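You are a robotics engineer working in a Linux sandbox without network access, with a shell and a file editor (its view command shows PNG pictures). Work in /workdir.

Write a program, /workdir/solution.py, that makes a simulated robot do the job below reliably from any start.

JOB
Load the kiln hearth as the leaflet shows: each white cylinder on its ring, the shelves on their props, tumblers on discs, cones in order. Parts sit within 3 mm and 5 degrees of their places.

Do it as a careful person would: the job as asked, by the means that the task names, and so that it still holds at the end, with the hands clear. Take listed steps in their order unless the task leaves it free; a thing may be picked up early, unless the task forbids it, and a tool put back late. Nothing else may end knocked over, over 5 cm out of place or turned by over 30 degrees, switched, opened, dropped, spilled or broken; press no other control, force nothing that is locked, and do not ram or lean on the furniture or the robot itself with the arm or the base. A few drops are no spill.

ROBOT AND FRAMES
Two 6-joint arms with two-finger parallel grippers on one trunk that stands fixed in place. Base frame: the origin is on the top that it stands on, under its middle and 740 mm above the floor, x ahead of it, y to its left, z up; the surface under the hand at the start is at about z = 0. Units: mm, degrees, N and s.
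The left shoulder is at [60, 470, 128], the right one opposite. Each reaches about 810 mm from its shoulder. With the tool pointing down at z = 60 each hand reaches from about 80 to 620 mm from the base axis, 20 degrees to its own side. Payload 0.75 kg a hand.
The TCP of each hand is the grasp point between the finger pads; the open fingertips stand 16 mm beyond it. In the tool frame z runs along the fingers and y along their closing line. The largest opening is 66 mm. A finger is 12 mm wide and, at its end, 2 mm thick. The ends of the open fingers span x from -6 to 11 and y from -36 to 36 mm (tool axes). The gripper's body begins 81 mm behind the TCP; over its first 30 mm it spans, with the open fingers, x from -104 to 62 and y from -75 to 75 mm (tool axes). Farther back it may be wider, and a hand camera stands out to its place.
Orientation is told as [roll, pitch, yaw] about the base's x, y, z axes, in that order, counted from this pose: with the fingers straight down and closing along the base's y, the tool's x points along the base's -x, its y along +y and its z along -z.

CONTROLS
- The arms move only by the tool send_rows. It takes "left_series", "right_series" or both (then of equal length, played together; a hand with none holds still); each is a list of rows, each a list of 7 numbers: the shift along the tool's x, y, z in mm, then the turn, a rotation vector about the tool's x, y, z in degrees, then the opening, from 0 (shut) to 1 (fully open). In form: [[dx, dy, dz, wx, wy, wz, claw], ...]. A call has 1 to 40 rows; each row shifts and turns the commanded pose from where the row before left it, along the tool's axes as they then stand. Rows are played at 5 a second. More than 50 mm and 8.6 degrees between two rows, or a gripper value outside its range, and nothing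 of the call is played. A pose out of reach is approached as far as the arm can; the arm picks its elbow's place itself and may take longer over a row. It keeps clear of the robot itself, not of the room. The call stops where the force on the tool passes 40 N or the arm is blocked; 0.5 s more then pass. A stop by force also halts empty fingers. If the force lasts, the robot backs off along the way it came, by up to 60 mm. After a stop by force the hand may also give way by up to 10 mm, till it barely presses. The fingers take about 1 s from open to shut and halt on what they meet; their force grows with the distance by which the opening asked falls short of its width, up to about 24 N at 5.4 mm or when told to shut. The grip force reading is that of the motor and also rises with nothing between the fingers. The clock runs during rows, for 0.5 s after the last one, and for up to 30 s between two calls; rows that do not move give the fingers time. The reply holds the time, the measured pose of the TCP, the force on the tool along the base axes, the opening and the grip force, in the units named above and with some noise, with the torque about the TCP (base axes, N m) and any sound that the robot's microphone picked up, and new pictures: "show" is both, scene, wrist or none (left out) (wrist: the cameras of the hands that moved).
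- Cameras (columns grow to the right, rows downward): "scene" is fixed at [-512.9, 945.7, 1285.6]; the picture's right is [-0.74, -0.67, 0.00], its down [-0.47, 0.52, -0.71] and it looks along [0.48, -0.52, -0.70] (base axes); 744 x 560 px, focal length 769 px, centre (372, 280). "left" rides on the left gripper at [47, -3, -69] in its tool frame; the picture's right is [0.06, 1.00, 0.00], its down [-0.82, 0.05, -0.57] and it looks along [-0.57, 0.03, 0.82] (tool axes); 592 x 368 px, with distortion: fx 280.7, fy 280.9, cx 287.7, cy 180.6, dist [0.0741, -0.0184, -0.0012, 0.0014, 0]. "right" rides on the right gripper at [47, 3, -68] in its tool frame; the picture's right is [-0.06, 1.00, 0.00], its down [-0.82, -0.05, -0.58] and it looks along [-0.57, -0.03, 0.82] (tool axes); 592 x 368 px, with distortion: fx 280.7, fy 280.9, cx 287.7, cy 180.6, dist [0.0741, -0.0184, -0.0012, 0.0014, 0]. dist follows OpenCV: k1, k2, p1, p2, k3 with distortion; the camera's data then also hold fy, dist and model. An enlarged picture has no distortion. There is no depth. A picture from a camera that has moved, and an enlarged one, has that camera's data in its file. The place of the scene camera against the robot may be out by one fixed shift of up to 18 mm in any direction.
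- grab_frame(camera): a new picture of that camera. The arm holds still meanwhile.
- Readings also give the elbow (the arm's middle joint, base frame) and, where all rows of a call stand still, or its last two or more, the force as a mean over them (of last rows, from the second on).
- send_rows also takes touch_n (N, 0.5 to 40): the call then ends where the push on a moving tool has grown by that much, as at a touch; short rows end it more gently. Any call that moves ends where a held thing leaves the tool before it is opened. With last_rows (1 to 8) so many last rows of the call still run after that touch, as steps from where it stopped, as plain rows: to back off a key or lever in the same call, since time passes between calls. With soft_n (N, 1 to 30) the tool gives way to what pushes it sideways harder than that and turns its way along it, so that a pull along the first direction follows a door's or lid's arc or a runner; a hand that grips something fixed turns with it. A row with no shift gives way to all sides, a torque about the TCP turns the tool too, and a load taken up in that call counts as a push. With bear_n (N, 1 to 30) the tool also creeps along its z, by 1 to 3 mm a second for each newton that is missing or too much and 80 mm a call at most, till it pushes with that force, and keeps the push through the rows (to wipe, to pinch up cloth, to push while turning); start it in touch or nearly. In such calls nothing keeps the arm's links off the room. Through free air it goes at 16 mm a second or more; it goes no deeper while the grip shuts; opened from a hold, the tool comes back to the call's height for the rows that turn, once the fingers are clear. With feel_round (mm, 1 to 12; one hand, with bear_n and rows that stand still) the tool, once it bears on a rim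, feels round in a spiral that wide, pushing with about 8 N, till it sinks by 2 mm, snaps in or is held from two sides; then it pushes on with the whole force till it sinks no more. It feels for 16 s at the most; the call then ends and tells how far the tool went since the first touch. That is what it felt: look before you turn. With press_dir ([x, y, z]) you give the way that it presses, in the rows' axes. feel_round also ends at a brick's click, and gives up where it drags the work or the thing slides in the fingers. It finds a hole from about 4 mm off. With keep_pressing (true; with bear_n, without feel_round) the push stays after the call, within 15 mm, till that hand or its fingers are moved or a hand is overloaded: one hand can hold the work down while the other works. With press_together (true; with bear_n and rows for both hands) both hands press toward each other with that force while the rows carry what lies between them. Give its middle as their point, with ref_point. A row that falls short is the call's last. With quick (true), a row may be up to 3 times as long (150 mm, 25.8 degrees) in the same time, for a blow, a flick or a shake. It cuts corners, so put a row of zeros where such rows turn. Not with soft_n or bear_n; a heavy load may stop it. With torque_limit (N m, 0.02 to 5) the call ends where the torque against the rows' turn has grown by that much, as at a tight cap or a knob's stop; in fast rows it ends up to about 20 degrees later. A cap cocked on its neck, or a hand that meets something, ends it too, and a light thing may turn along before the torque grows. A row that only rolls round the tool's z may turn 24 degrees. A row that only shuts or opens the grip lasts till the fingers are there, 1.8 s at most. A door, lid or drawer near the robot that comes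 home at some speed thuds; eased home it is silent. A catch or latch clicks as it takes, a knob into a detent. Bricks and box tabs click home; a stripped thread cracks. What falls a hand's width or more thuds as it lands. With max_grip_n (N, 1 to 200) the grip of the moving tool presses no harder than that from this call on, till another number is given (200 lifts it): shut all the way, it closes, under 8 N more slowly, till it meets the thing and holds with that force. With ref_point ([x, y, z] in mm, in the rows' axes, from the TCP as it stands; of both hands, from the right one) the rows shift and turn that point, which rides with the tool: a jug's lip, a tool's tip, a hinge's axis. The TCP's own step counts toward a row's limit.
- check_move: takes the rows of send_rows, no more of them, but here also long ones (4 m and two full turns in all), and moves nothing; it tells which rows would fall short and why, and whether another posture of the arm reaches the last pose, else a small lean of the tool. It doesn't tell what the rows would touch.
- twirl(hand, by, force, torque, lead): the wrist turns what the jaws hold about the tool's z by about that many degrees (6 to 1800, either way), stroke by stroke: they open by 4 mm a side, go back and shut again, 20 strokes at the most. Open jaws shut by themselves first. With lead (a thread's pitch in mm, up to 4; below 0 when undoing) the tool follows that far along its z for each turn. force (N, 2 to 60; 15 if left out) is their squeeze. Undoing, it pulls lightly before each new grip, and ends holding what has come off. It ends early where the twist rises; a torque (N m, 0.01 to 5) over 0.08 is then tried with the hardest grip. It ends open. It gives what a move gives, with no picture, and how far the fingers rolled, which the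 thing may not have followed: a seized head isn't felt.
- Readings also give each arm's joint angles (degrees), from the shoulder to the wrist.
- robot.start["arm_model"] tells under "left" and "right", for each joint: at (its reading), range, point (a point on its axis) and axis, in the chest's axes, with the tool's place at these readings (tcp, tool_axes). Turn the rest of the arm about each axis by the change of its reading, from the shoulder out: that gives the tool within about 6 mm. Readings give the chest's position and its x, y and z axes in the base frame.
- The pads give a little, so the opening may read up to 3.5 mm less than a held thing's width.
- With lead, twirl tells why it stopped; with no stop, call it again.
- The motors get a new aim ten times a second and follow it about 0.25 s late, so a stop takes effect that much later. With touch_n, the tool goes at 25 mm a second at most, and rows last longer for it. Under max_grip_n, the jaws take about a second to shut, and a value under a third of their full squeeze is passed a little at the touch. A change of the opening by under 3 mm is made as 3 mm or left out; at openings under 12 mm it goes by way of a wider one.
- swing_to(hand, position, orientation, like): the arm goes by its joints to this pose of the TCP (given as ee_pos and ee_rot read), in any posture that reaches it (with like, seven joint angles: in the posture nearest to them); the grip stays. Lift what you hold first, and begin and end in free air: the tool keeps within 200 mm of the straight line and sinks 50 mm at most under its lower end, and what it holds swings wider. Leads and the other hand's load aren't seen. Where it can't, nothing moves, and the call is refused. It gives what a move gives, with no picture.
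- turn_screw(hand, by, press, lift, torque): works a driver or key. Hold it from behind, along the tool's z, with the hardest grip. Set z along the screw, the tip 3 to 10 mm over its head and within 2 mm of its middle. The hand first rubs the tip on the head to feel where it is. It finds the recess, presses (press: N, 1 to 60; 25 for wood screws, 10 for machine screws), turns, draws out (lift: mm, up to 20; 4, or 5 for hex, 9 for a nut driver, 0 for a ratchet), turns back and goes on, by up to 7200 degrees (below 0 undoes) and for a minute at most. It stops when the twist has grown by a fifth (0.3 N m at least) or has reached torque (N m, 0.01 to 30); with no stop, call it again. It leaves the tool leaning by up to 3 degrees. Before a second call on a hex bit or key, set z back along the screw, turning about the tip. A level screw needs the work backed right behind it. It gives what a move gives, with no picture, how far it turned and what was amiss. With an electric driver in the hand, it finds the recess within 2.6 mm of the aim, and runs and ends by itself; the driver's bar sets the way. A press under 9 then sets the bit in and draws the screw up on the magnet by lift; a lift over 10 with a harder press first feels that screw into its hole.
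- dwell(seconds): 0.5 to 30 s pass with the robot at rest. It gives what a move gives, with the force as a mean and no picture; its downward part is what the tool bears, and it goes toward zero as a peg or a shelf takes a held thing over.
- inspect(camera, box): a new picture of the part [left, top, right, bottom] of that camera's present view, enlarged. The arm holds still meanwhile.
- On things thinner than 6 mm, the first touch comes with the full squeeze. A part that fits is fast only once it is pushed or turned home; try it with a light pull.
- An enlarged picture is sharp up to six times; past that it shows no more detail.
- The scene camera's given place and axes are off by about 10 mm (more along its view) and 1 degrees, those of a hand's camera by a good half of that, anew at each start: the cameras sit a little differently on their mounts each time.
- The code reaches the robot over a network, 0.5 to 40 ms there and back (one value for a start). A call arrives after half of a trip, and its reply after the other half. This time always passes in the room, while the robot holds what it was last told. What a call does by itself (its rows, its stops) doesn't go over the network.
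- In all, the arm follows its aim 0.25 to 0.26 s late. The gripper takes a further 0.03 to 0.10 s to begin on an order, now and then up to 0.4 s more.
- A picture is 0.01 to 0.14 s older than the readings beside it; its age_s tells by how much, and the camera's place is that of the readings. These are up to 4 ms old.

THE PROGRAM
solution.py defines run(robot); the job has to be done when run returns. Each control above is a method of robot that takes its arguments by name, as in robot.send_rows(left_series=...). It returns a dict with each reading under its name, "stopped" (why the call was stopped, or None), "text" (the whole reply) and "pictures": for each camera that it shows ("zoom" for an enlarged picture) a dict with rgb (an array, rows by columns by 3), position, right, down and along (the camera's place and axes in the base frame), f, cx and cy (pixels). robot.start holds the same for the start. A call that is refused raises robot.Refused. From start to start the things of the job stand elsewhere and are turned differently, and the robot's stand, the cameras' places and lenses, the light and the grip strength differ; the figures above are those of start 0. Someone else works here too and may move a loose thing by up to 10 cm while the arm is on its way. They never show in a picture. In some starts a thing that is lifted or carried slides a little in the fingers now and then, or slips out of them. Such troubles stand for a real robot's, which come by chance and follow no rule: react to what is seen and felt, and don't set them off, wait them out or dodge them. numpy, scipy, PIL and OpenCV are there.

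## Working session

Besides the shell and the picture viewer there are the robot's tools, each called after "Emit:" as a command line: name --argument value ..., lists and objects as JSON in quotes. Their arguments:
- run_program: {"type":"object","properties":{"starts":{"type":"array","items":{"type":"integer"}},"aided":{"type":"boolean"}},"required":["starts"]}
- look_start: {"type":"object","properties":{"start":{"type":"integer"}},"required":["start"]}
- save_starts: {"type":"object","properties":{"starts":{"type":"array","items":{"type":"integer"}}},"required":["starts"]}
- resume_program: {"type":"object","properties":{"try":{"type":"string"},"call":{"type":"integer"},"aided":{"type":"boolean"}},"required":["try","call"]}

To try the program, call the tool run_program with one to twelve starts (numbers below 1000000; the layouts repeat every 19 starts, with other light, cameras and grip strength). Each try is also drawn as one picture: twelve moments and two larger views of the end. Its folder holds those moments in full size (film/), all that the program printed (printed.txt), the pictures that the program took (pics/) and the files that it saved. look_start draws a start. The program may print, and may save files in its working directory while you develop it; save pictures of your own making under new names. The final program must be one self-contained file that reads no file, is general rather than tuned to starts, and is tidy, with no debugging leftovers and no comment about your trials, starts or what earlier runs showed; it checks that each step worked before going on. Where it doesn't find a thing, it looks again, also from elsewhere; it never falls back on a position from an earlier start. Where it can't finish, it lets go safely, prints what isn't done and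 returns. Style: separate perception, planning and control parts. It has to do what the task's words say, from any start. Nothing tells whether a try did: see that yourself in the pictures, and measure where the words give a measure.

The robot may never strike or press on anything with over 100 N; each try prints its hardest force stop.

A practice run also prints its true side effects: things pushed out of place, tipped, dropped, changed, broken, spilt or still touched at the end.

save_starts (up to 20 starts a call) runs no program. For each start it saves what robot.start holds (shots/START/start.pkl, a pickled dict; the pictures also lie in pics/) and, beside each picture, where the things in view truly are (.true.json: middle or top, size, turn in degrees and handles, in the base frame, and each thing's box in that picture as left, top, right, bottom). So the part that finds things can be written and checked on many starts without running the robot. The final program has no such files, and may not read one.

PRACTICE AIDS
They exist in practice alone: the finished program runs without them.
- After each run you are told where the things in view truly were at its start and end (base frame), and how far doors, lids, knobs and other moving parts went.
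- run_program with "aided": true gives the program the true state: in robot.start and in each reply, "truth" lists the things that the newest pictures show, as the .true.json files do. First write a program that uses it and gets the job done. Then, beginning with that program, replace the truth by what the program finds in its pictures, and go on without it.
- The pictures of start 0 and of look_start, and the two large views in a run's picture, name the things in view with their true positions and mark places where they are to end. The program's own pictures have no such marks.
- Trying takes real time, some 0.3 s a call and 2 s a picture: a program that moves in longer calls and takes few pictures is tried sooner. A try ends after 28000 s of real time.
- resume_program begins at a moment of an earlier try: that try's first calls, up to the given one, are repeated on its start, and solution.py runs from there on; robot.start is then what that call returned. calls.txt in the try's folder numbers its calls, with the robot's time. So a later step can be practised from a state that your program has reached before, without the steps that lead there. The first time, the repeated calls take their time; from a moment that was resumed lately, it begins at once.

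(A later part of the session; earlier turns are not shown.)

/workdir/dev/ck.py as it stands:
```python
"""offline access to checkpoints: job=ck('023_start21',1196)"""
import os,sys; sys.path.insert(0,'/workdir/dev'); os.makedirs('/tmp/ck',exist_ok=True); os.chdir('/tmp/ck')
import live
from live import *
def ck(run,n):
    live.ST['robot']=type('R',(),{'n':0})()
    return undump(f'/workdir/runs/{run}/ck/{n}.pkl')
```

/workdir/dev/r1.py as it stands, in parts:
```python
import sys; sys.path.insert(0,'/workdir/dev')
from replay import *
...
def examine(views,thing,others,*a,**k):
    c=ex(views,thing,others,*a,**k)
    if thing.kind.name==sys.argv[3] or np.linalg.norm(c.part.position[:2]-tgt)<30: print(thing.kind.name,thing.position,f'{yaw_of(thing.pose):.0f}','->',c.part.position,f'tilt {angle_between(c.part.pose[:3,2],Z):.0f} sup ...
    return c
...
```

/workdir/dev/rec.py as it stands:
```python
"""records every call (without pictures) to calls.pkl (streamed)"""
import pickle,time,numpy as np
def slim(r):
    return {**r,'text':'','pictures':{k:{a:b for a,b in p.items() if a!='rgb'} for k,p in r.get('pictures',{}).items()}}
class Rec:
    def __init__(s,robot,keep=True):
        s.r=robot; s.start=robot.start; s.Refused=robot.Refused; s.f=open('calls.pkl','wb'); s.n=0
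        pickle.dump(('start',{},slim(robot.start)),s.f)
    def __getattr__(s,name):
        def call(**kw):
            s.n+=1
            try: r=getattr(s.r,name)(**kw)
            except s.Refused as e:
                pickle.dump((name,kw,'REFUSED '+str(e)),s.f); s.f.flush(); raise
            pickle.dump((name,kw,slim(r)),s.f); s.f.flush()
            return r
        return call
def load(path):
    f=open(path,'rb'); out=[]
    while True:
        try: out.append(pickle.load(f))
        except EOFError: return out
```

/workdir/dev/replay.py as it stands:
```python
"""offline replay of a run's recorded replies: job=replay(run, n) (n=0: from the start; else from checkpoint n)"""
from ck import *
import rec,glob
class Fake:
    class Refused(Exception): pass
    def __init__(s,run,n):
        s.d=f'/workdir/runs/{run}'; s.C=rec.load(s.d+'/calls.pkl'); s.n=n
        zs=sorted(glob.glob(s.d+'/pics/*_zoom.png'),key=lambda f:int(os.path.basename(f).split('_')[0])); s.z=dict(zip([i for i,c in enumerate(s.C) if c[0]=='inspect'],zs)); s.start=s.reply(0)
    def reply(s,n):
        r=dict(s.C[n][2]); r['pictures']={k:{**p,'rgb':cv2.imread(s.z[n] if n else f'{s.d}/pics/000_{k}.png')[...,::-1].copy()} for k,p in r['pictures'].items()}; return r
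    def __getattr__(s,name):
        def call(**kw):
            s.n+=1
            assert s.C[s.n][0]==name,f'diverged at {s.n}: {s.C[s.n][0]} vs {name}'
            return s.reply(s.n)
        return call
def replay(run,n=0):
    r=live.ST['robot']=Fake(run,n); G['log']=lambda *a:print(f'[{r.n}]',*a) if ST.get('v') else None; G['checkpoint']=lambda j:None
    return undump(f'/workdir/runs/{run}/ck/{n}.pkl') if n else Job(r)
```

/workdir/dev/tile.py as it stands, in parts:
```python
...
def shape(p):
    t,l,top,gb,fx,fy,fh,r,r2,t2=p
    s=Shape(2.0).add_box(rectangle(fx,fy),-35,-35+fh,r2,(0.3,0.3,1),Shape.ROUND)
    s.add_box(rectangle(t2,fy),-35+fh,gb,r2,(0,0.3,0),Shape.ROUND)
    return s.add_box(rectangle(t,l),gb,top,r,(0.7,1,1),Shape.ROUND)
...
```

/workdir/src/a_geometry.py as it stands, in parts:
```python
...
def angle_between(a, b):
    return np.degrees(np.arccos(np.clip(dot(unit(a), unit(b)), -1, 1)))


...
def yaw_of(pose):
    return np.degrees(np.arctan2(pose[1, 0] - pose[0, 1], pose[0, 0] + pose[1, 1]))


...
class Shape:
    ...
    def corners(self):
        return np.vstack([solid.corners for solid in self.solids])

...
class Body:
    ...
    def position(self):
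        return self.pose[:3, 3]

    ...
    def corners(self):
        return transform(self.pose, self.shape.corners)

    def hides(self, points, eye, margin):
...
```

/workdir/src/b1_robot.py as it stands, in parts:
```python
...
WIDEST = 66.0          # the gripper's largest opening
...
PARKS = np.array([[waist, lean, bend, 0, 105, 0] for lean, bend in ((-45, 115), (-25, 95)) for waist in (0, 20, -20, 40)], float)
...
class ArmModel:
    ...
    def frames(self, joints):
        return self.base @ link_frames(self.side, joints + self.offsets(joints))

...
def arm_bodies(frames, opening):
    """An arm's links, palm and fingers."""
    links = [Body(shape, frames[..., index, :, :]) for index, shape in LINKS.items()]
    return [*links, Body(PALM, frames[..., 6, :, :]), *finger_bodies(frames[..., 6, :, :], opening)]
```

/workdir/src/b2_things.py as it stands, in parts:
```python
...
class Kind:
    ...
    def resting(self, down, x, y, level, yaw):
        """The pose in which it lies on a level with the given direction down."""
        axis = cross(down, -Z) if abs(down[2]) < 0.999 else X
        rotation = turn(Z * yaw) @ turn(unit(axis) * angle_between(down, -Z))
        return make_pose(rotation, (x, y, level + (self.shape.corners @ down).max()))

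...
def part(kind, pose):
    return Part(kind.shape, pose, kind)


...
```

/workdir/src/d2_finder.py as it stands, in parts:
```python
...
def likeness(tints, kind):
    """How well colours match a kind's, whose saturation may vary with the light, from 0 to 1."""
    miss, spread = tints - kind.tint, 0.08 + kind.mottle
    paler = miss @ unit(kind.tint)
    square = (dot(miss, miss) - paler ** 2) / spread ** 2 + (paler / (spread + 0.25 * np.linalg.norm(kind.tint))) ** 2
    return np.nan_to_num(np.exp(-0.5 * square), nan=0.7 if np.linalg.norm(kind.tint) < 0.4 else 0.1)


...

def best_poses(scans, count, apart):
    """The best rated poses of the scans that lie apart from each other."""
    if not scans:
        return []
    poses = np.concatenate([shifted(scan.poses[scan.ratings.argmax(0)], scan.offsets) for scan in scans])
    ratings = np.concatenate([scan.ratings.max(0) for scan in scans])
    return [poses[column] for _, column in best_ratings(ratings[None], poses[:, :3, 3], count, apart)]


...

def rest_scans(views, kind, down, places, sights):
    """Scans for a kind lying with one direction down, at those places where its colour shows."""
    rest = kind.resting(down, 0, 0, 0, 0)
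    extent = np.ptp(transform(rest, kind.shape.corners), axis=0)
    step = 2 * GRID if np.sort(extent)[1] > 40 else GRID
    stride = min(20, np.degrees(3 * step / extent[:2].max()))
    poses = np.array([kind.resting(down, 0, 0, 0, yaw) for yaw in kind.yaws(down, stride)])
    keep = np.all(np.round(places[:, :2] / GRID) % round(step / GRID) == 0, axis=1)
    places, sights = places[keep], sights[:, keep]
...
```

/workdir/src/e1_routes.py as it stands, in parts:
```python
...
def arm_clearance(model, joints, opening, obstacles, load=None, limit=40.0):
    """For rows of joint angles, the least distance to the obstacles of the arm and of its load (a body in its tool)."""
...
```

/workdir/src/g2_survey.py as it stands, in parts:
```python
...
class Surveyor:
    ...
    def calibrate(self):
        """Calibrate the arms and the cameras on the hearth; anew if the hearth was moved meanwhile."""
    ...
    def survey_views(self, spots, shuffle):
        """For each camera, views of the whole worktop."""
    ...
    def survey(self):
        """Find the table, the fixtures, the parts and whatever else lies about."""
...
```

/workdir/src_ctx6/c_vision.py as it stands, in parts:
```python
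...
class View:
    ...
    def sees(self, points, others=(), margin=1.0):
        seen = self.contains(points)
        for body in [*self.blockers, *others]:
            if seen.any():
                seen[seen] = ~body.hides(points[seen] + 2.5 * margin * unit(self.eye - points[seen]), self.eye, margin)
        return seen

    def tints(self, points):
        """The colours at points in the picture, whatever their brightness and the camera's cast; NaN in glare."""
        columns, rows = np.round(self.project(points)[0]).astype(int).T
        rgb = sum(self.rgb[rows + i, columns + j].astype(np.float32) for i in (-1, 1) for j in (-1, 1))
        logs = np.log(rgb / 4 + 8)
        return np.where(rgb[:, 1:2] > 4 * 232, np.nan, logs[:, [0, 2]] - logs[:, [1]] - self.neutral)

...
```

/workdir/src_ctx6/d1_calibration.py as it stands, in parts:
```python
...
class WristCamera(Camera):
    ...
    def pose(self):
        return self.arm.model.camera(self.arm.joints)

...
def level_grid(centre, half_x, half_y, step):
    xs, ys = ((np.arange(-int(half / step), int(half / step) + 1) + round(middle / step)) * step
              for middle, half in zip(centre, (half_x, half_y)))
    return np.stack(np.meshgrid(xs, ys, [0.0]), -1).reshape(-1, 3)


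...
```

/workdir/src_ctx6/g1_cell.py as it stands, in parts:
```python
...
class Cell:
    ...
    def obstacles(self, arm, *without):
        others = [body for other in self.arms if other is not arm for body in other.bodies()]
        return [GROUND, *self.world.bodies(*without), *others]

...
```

View /workdir/pics/m.png

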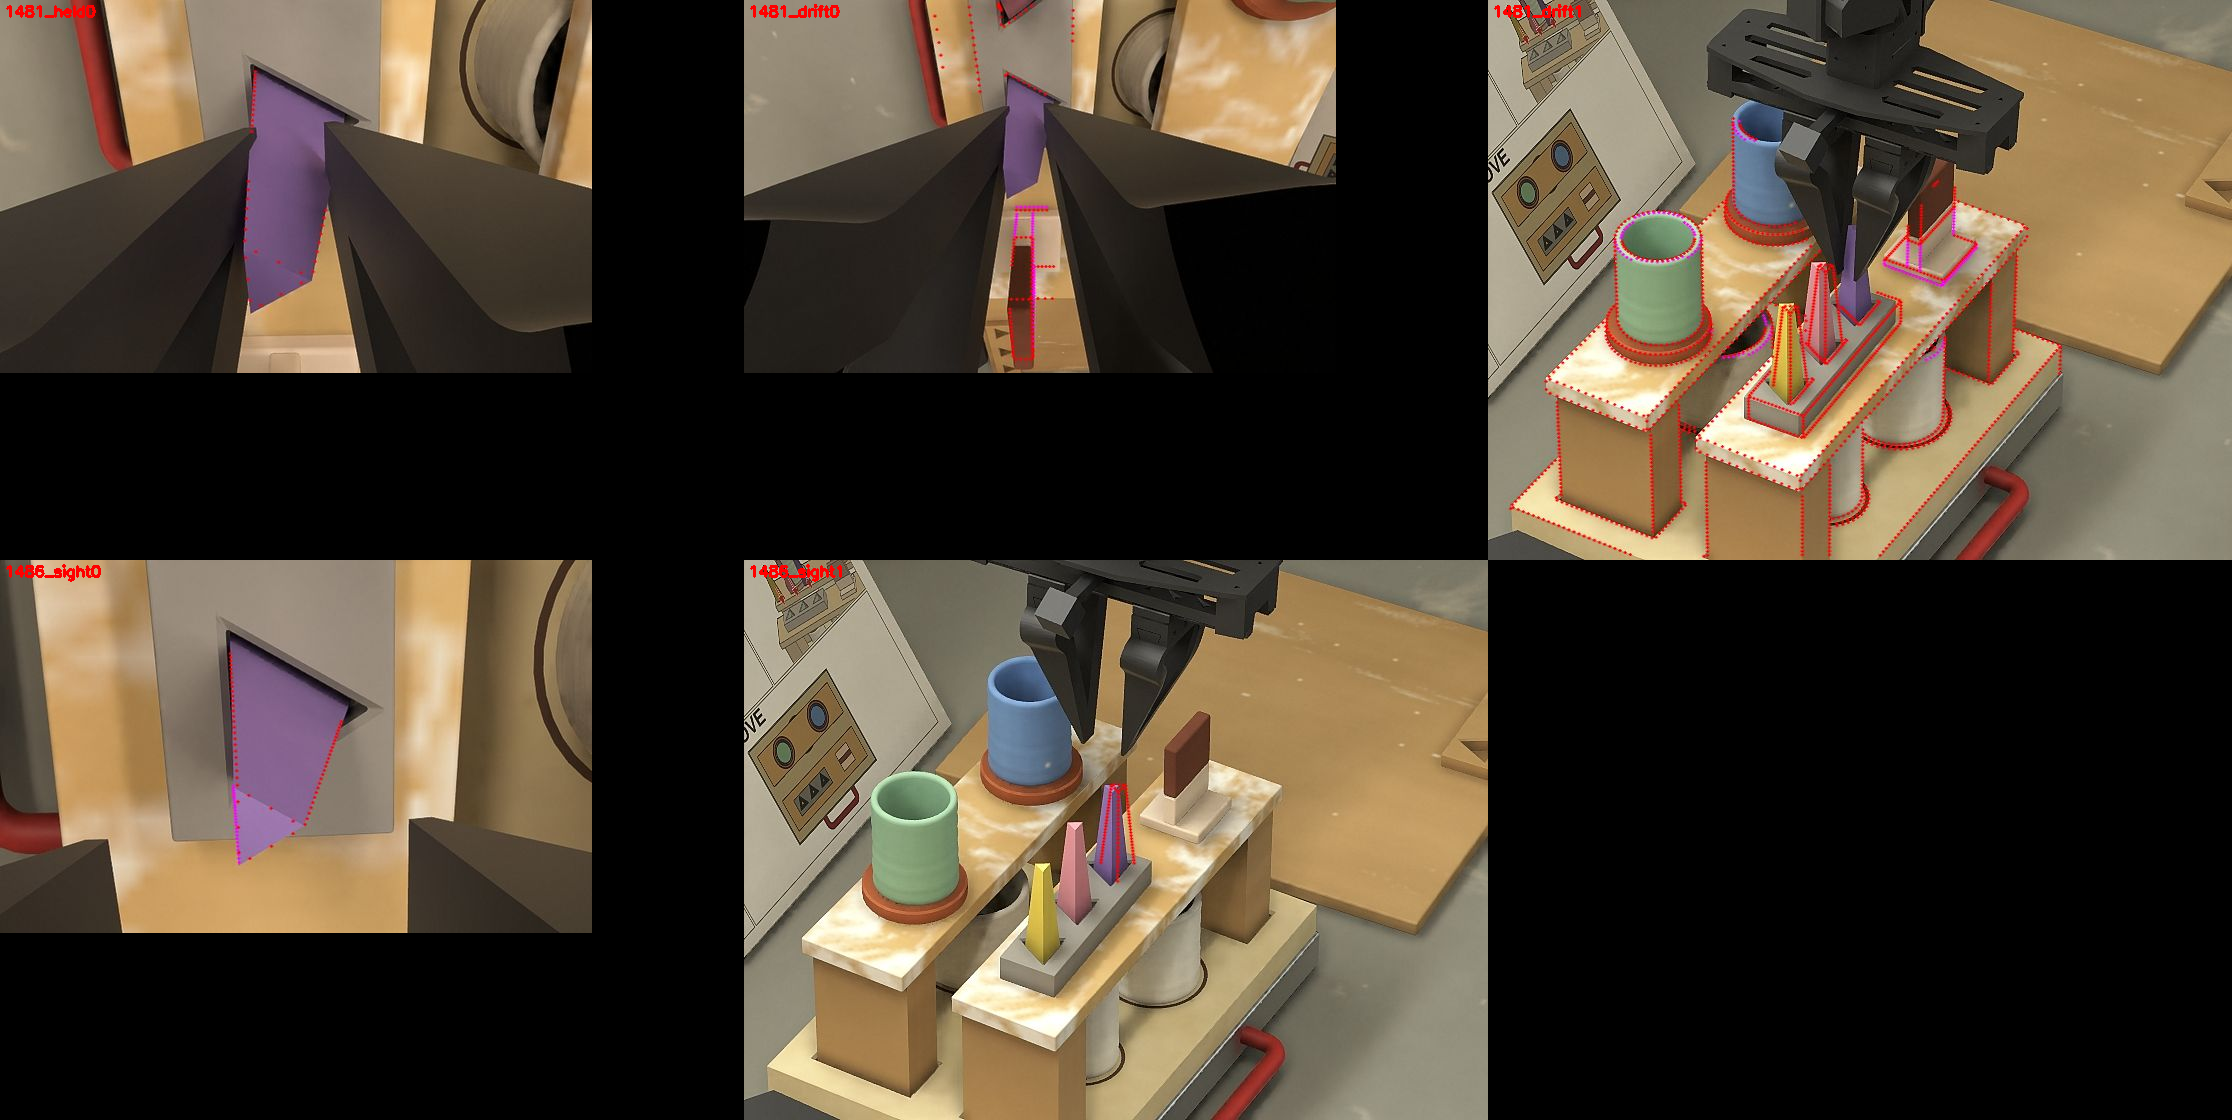

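```bash
cd /workdir; cat > dev/r2.py <<'E'
import sys; sys.path.insert(0,'/workdir/dev')
from replay import *
j=replay(sys.argv[1]); j.surveyor.calibrate()
tgt=np.array(eval(sys.argv[2])); K=G[sys.argv[3]]
rs=G['rest_scans']; bp=G['best_poses']; bz=G['busy']
def near(P,r=9): return np.linalg.norm(P[:,:2]-tgt,axis=1)<r
def busy(views,places):
    b=bz(views,places); print('busy',b[near(places)].sum(),'of',near(places).sum()); return b
def rest_scans(views,kind,down,places,sights):
    s=rs(views,kind,down,places,sights)
    if kind is K and down is K.rests[0]:
        print('in',near(places).sum(),'out',sum(near(x.offsets+x.poses[0,:3,3]).sum() for x in s)); ST['s']=s
        P=np.array([[*tgt,kind.resting(down,0,0,17 if K is SHELF else 9,0)[2,3]]])
        for v in views:
            if v.sees(P)[0]: print('  tint',v.tints(P)[0],likeness(v.tints(P),kind))
    return s
def best_poses(scans,count,apart):
    if scans is ST.get('s'):
        for x in scans:
            m=near(x.offsets+x.poses[0,:3,3])
            if m.any(): print('rating',x.ratings[:,m].max(),len(x.views))
        print('top',sorted([round(x.ratings.max()) for x in scans])[::-1][:12])
    return bp(scans,count,apart)
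G.update(busy=busy,rest_scans=rest_scans,best_poses=best_poses)
ex=G['examine']
def examine(views,thing,others,*a,**k):
    c=ex(views,thing,others,*a,**k)
    if np.linalg.norm(c.part.position[:2]-tgt)<30: print(thing.kind.name,thing.position,f'{yaw_of(thing.pose):.0f}','->',c.part.position,f'tilt {angle_between(c.part.pose[:3,2],Z):.0f} sup {c.fit.support:.2f} ev {c.fit.evidence:.0f} col {c.colour:.2f}')
    return c
G['examine']=examine
j.surveyor.survey(); print([k.name for k in j.world.missing]); print([(b.corners.min(0),b.corners.max(0)) for b in j.world.clutter])
E
python dev/r2.py 028_start57 "(371,330)" SHELF & python dev/r2.py 027_start40 "(268,276)" PROP > /tmp/o2; wait; cat /tmp/o2
```

```text
busy 26 of 26
in 26 out 7
  tint [nan nan] [0.7]
  tint [nan nan] [0.7]
rating 30.365849756869373 8
top [68, 59, 50, 44, 39, 37, 32, 30, 29, 29, 29, 26]
['shelf']
[(array([250., 490.,  -4.]), array([440., 670.,  88.]))]
busy 26 of 26
in 26 out 7
  tint [ 0.17 -0.24] [0.9]
rating 11.42096121489265 4
top [35, 30, 19, 16, 16, 14, 13, 13, 13, 12, 11, 11]
['prop']
[(array([240., 490.,  -4.]), array([440., 690.,  88.]))]
```

```bash
cd /workdir; cat > dev/r3.py <<'E'
import sys; sys.path.insert(0,'/workdir/dev')
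from replay import *
j=replay(sys.argv[1]); j.surveyor.calibrate()
by=j.surveyor.survey_views(SURVEY_ROUNDS[0],0)
g=level_grid((340,0),330,640,10.0)+30*Z; nx=len(np.unique(g[:,0]))
ims=[]
for cam,V in list(by.items())+[('all',sum(by.values(),[]))]:
    c=np.sum([v.sees(g) for v in V],0); print(len(V))
    im=np.zeros((140,80)); im[((660-g[:,1])/10).astype(int),((g[:,0]+20)/10).astype(int)]=c
    ims.append(cv2.resize(cv2.applyColorMap((np.clip(im,0,6)*42).astype(np.uint8),cv2.COLORMAP_JET),None,fx=3,fy=3,interpolation=0))
L=list(by.values())[0]
row=np.hstack([cv2.resize(np.vstack([np.hstack([L[i].rgb,L[i+2].rgb]),np.hstack([L[i+1].rgb,L[i+3].rgb])])[...,::-1],(480,298)) for i in range(0,len(L),4)])
top=np.hstack(ims); W=max(row.shape[1],top.shape[1])
cv2.imwrite(sys.argv[2],np.vstack([cv2.copyMakeBorder(x,0,0,0,W-x.shape[1],0) for x in (top,row)]))
E
python dev/r3.py 028_start57 /tmp/a.png & python dev/r3.py 027_start40 /tmp/b.png; wait; python -c "
import cv2,numpy as np
a,b=[cv2.imread(f'/tmp/{x}.png') for x in 'ab']; W=max(a.shape[1],b.shape[1]); cv2.imwrite('/workdir/pics/m.png',np.vstack([cv2.copyMakeBorder(x,0,0,0,W-x.shape[1],0) for x in (a,b)]))"; cat src/e1_routes.py
```

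```text
16
16
15
47
16
12
15
43


# ======================================================================================================
# Planning: clearances, routes and viewpoints
# ======================================================================================================

def clearance(shape, poses, obstacles, limit=40.0):
    """For each pose of the shape, its least distance to the obstacles, up to the limit."""
    least = np.full(len(poses), float(limit))
    for solid in shape.solids:
        centres = transform_each(poses, solid.centre[None])[:, 0]
        for body in obstacles:
            frame = inverse(body.pose)
            for other in body.shape.solids:
                near = other.distance(transform(frame, centres)) - solid.radius < least
                if near.any():
                    points = transform_each(frame @ poses[near], solid.surface)
                    least[near] = np.minimum(least[near], other.distance(points).min(1))
    return least


def arm_clearance(model, joints, opening, obstacles, load=None, limit=40.0):
    """For rows of joint angles, the least distance to the obstacles of the arm and of its load (a body in its tool)."""
    frames = model.frames(joints)
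    moving = arm_bodies(frames, opening)
    if load is not None:
        moving.append(Body(load.shape, frames[:, 6] @ load.pose))
    upper_arm, rest = moving[0], moving[1:]
    gaps = [clearance(upper_arm.shape, upper_arm.pose, [body for body in obstacles if body not in STAND], limit)]
    gaps += [clearance(body.shape, body.pose, obstacles, limit) for body in rest]
    return np.min(gaps + [clearance(body.shape, body.pose, GUARDS, limit) + 10 for body in rest[3:]], axis=0).clip(max=limit)


def paced(side, path, stride):
    """A path of joint angles cut into rows of about the stride (mm), shorter ones at its start and end."""
    fine = np.vstack([np.linspace(a, b, int(np.abs(b - a).max() / 2) + 2) for a, b in zip(path, path[1:])])
    tools = link_frames(side, fine)[:, 6]
    shift = np.linalg.norm(np.diff(tools[:, :3, 3], axis=0), axis=1)
    swing = np.linalg.norm(np.diff(tools[:, :3, :3], axis=0), axis=(1, 2)) * np.degrees(0.5 ** 0.5)
    done = np.concatenate([[0], np.cumsum(np.maximum(shift, 5.5 * swing) + 1e-6)])
    count = int(done[-1] / stride + min(2.0, done[-1] / 6)) + 1
    strides = np.minimum(np.minimum(np.arange(1, count + 1) / 2.5, np.arange(count, 0, -1) / 3), 1)
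    marks = np.cumsum(strides) / strides.sum() * done[-1]
    return np.column_stack([np.interp(marks, done, column) for column in fine.T])


def raised(joints, angle):
    """The posture with the arm swung up at its shoulder and the tool pointing much as before."""
    change = angle * np.array([0, -1, 0, 0, np.cos(np.radians(joints[3])), 0])
    return np.clip(joints + change, np.minimum(USABLE_JOINTS[0], joints), np.maximum(USABLE_JOINTS[1], joints))


def upright(joints):
    """The posture with the elbow over the shoulder and the hand held high, free to swing round."""
    return np.array([joints[0], -10, 75, 0, 110, joints[5]])


def plan_route(model, start, goal, opening, obstacles, load=None, margin=28.0):
    """Joint angles that lead to the goal, as low as keeps the margin; None if there is no such route."""
    angles = sorted(itertools.product((0, 7, 15, 26, 40), repeat=2), key=lambda pair: sum(pair) + max(pair))
    routes = [np.array([start, raised(start, up), raised(goal, down), goal]) for up, down in angles]
    routes += [np.array([start, raised(start, up), upright(start), upright(goal), raised(goal, down), goal])
               for up, down in angles[:9]]
    for wanted in (margin, 0.5 * margin):
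        for corners in routes:
            path = np.vstack([start, paced(model.side, corners, 22.0)])
            gaps = arm_clearance(model, path, opening, obstacles, load, wanted + 1)
            gone = np.concatenate([[0], np.cumsum(np.linalg.norm(np.diff(model.tool(path)[:, :3, 3], axis=0), axis=1))])
            needed = np.minimum(np.minimum(gaps[0] + 0.08 * gone, gaps[-1] + 0.08 * (gone[-1] - gone)) - 2, wanted)
            if np.all(gaps >= needed):
                return corners[1:]
    return None


def travel(start, goals):
    """How long the way from one posture to others is, in degrees of the large joints."""
    return np.linalg.norm((goals - start) * [1, 1, 0.8, 0.5, 0.5, 0.35], axis=-1)


def viewpoints(model, target, distances, slants):
    """The postures in which the hand's camera is aimed at the target; slants count from the vertical."""
    cameras = []
    for slant, bearing, spin in itertools.product(slants, range(0, 360, 30), range(0, 360, 30)):
        rotation = turn(Z * bearing) @ turn(Y * (180 + slant)) @ turn(Z * spin)
        cameras += [make_pose(rotation, target - distance * rotation[:, 2]) for distance in distances]
    joints = model.joints(np.array(cameras) @ inverse(model.mount))
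    return joints[(joint_room(joints) > 6) & (np.abs(joints[:, 3]) < 80)]


def parking_posture(model, obstacles, eye, middle):
    """The folded posture that hides the least of the worktop, and above all of its middle, from an eye."""
    watched = [(level_grid(middle, 130, 170, 25) + height * Z, 4) for height in (40, 200)] + [(level_grid(*WORKTOP, 40), 1)]
    costs = 3 * np.maximum(40 - arm_clearance(model, PARKS, WIDEST, obstacles), 0) + np.arange(len(PARKS))
    for index, posture in enumerate(PARKS):
        bodies = arm_bodies(model.frames(posture), WIDEST)
        for points, weight in watched:
            costs[index] += 100 * weight * np.any([body.hides(points, eye, 5.0) for body in bodies], axis=0).mean()
    return PARKS[costs.argmin()]


def calibration_postures(model, target, start, obstacles, count, random):
    """Postures that together tell the most about the arm's errors, in an order that keeps the way short."""
    joints = viewpoints(model, target, (270, 340, 430, 540), (8, 25, 40, 55))
    joints = joints[random.permutation(len(joints))[:500]]
    joints = joints[arm_clearance(model, joints, WIDEST, obstacles) >= 40]
    cameras = model.camera(joints)
    weights = 300 / np.linalg.norm(cameras[:, :3, 3] - target, axis=1)[:, None, None] / np.repeat([0.3, 0.12], 3)
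    effects = []
    for errors in model.errors + 0.01 * np.diag(ArmModel.SPREAD):
        change = ArmModel(model.side, model.given_mount, errors).camera(joints) @ np.linalg.inv(cameras)
        shifts = transform_each(change, target[None])[:, 0] - target
        effects.append(100 * np.hstack([shifts, turn_vector(change[:, :3, :3])]))
    effects = np.stack(effects, 1) * weights
    gains, known, chosen = effects @ np.swapaxes(effects, 1, 2), np.eye(len(ArmModel.SPREAD)), []
    for _ in range(min(count, len(joints))):
        best = np.linalg.slogdet(known + gains)[1].argmax()
        known, gains[best] = known + gains[best], 0
        chosen.append(joints[best])
    ordered = [start]
    while chosen:
        ordered.append(chosen.pop(travel(ordered[-1], np.array(chosen)).argmin()))
    return ordered[1:]
```

View /workdir/pics/m.png

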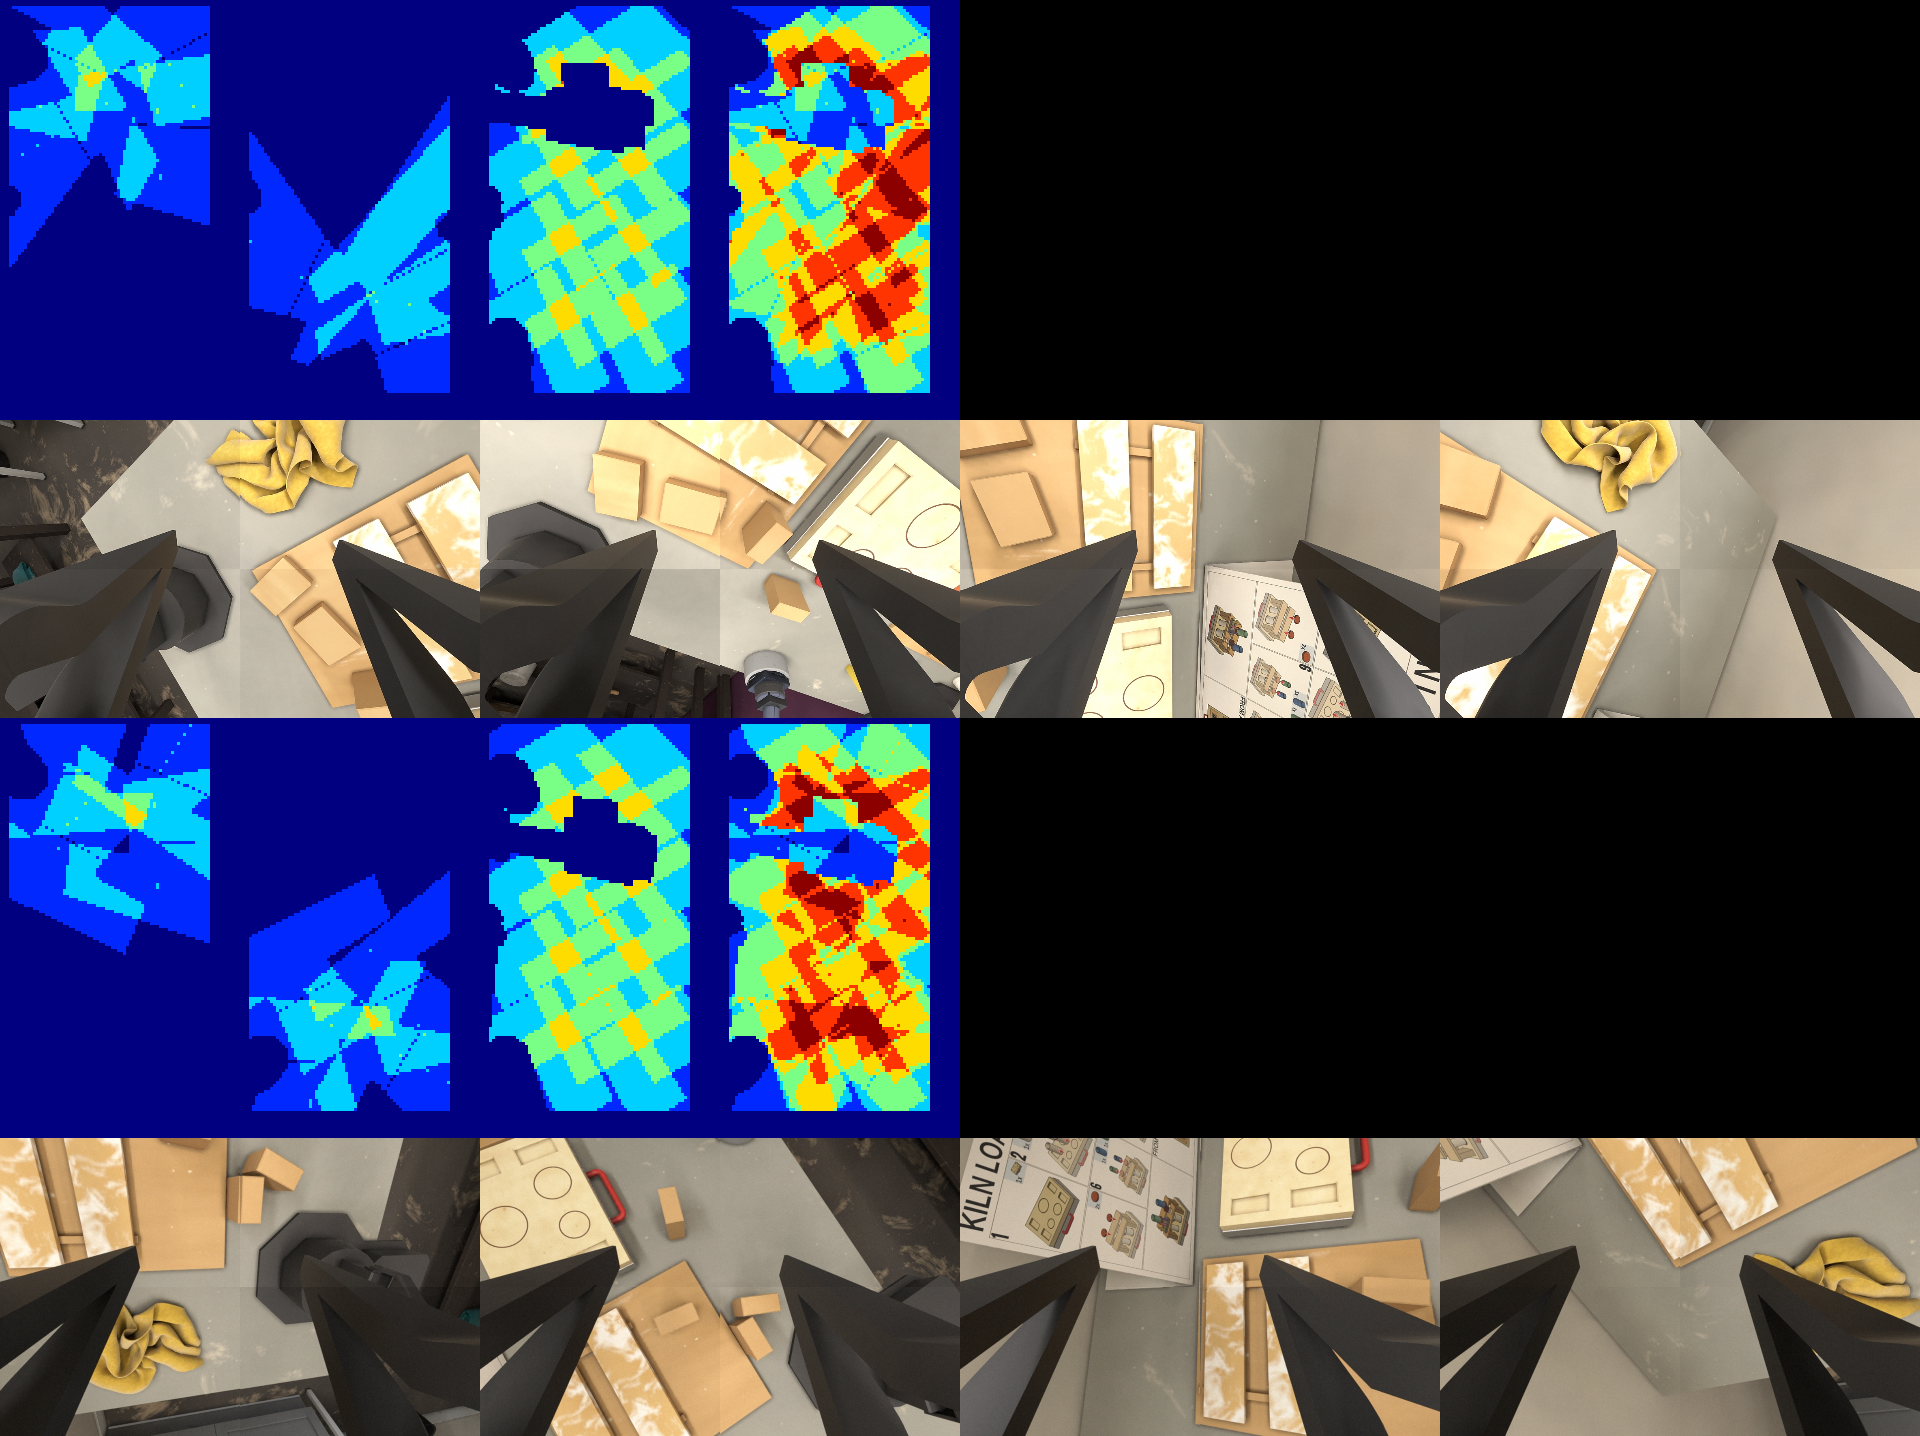

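```bash
cd /workdir; grep -n "PARKS" -A3 src/b1_robot.py; cat > /tmp/pk.py <<'E'
import sys; sys.path.insert(0,'/workdir/dev')
from ck import *
import glob
ims=[]
for run in ('028_start57','027_start40','028_start58'):
    n=min(int(f.split('/')[-1][:-4]) for f in glob.glob(f'/workdir/runs/{run}/ck/*.pkl'))
    j=ck(run,n); a=j.cell.arms[0]; eye=j.cell.scene.pose[:3,3]; print(eye,a.hand,a.joints,arm_clearance(a.model,PARKS,WIDEST,j.cell.obstacles(a)))
    g=level_grid((340,0),330,640,10.0)+30*Z; row=[]
    for p in PARKS:
        h=np.any([b.hides(g,eye,3.0) for b in arm_bodies(a.model.frames(p),WIDEST)],0)
        im=np.zeros((140,80),np.uint8); im[((660-g[:,1])/10).astype(int),((g[:,0]+20)/10).astype(int)]=100+155*h; row.append(im)
    ims.append(np.hstack(row))
cv2.imwrite('/workdir/pics/m.png',cv2.resize(np.vstack(ims),None,fx=1.5,fy=1.5,interpolation=0))
E
python /tmp/pk.py
```

```text
18:PARKS = np.array([[waist, lean, bend, 0, 105, 0] for lean, bend in ((-45, 115), (-25, 95)) for waist in (0, 20, -20, 40)], float)
19-
20-
21-def shoulder(side):
[-142.45  759.77 1098.11] left [-19.58 -46.   114.98  -0.96 105.02   0.69] [40. 40. 40. 40. 40. 40. 40. 40.]
[-352.58  995.7  1392.34] left [-20.45 -25.83  94.96  -0.17 104.55   0.3 ] [40. 40. 40. 40. 40. 40. 40. 40.]
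[-528.56 1470.45 1559.84] left [-20.16 -46.52 114.8    0.17 104.47  -0.56] [40. 40. 40. 40. 40. 40. 40. 40.]
```

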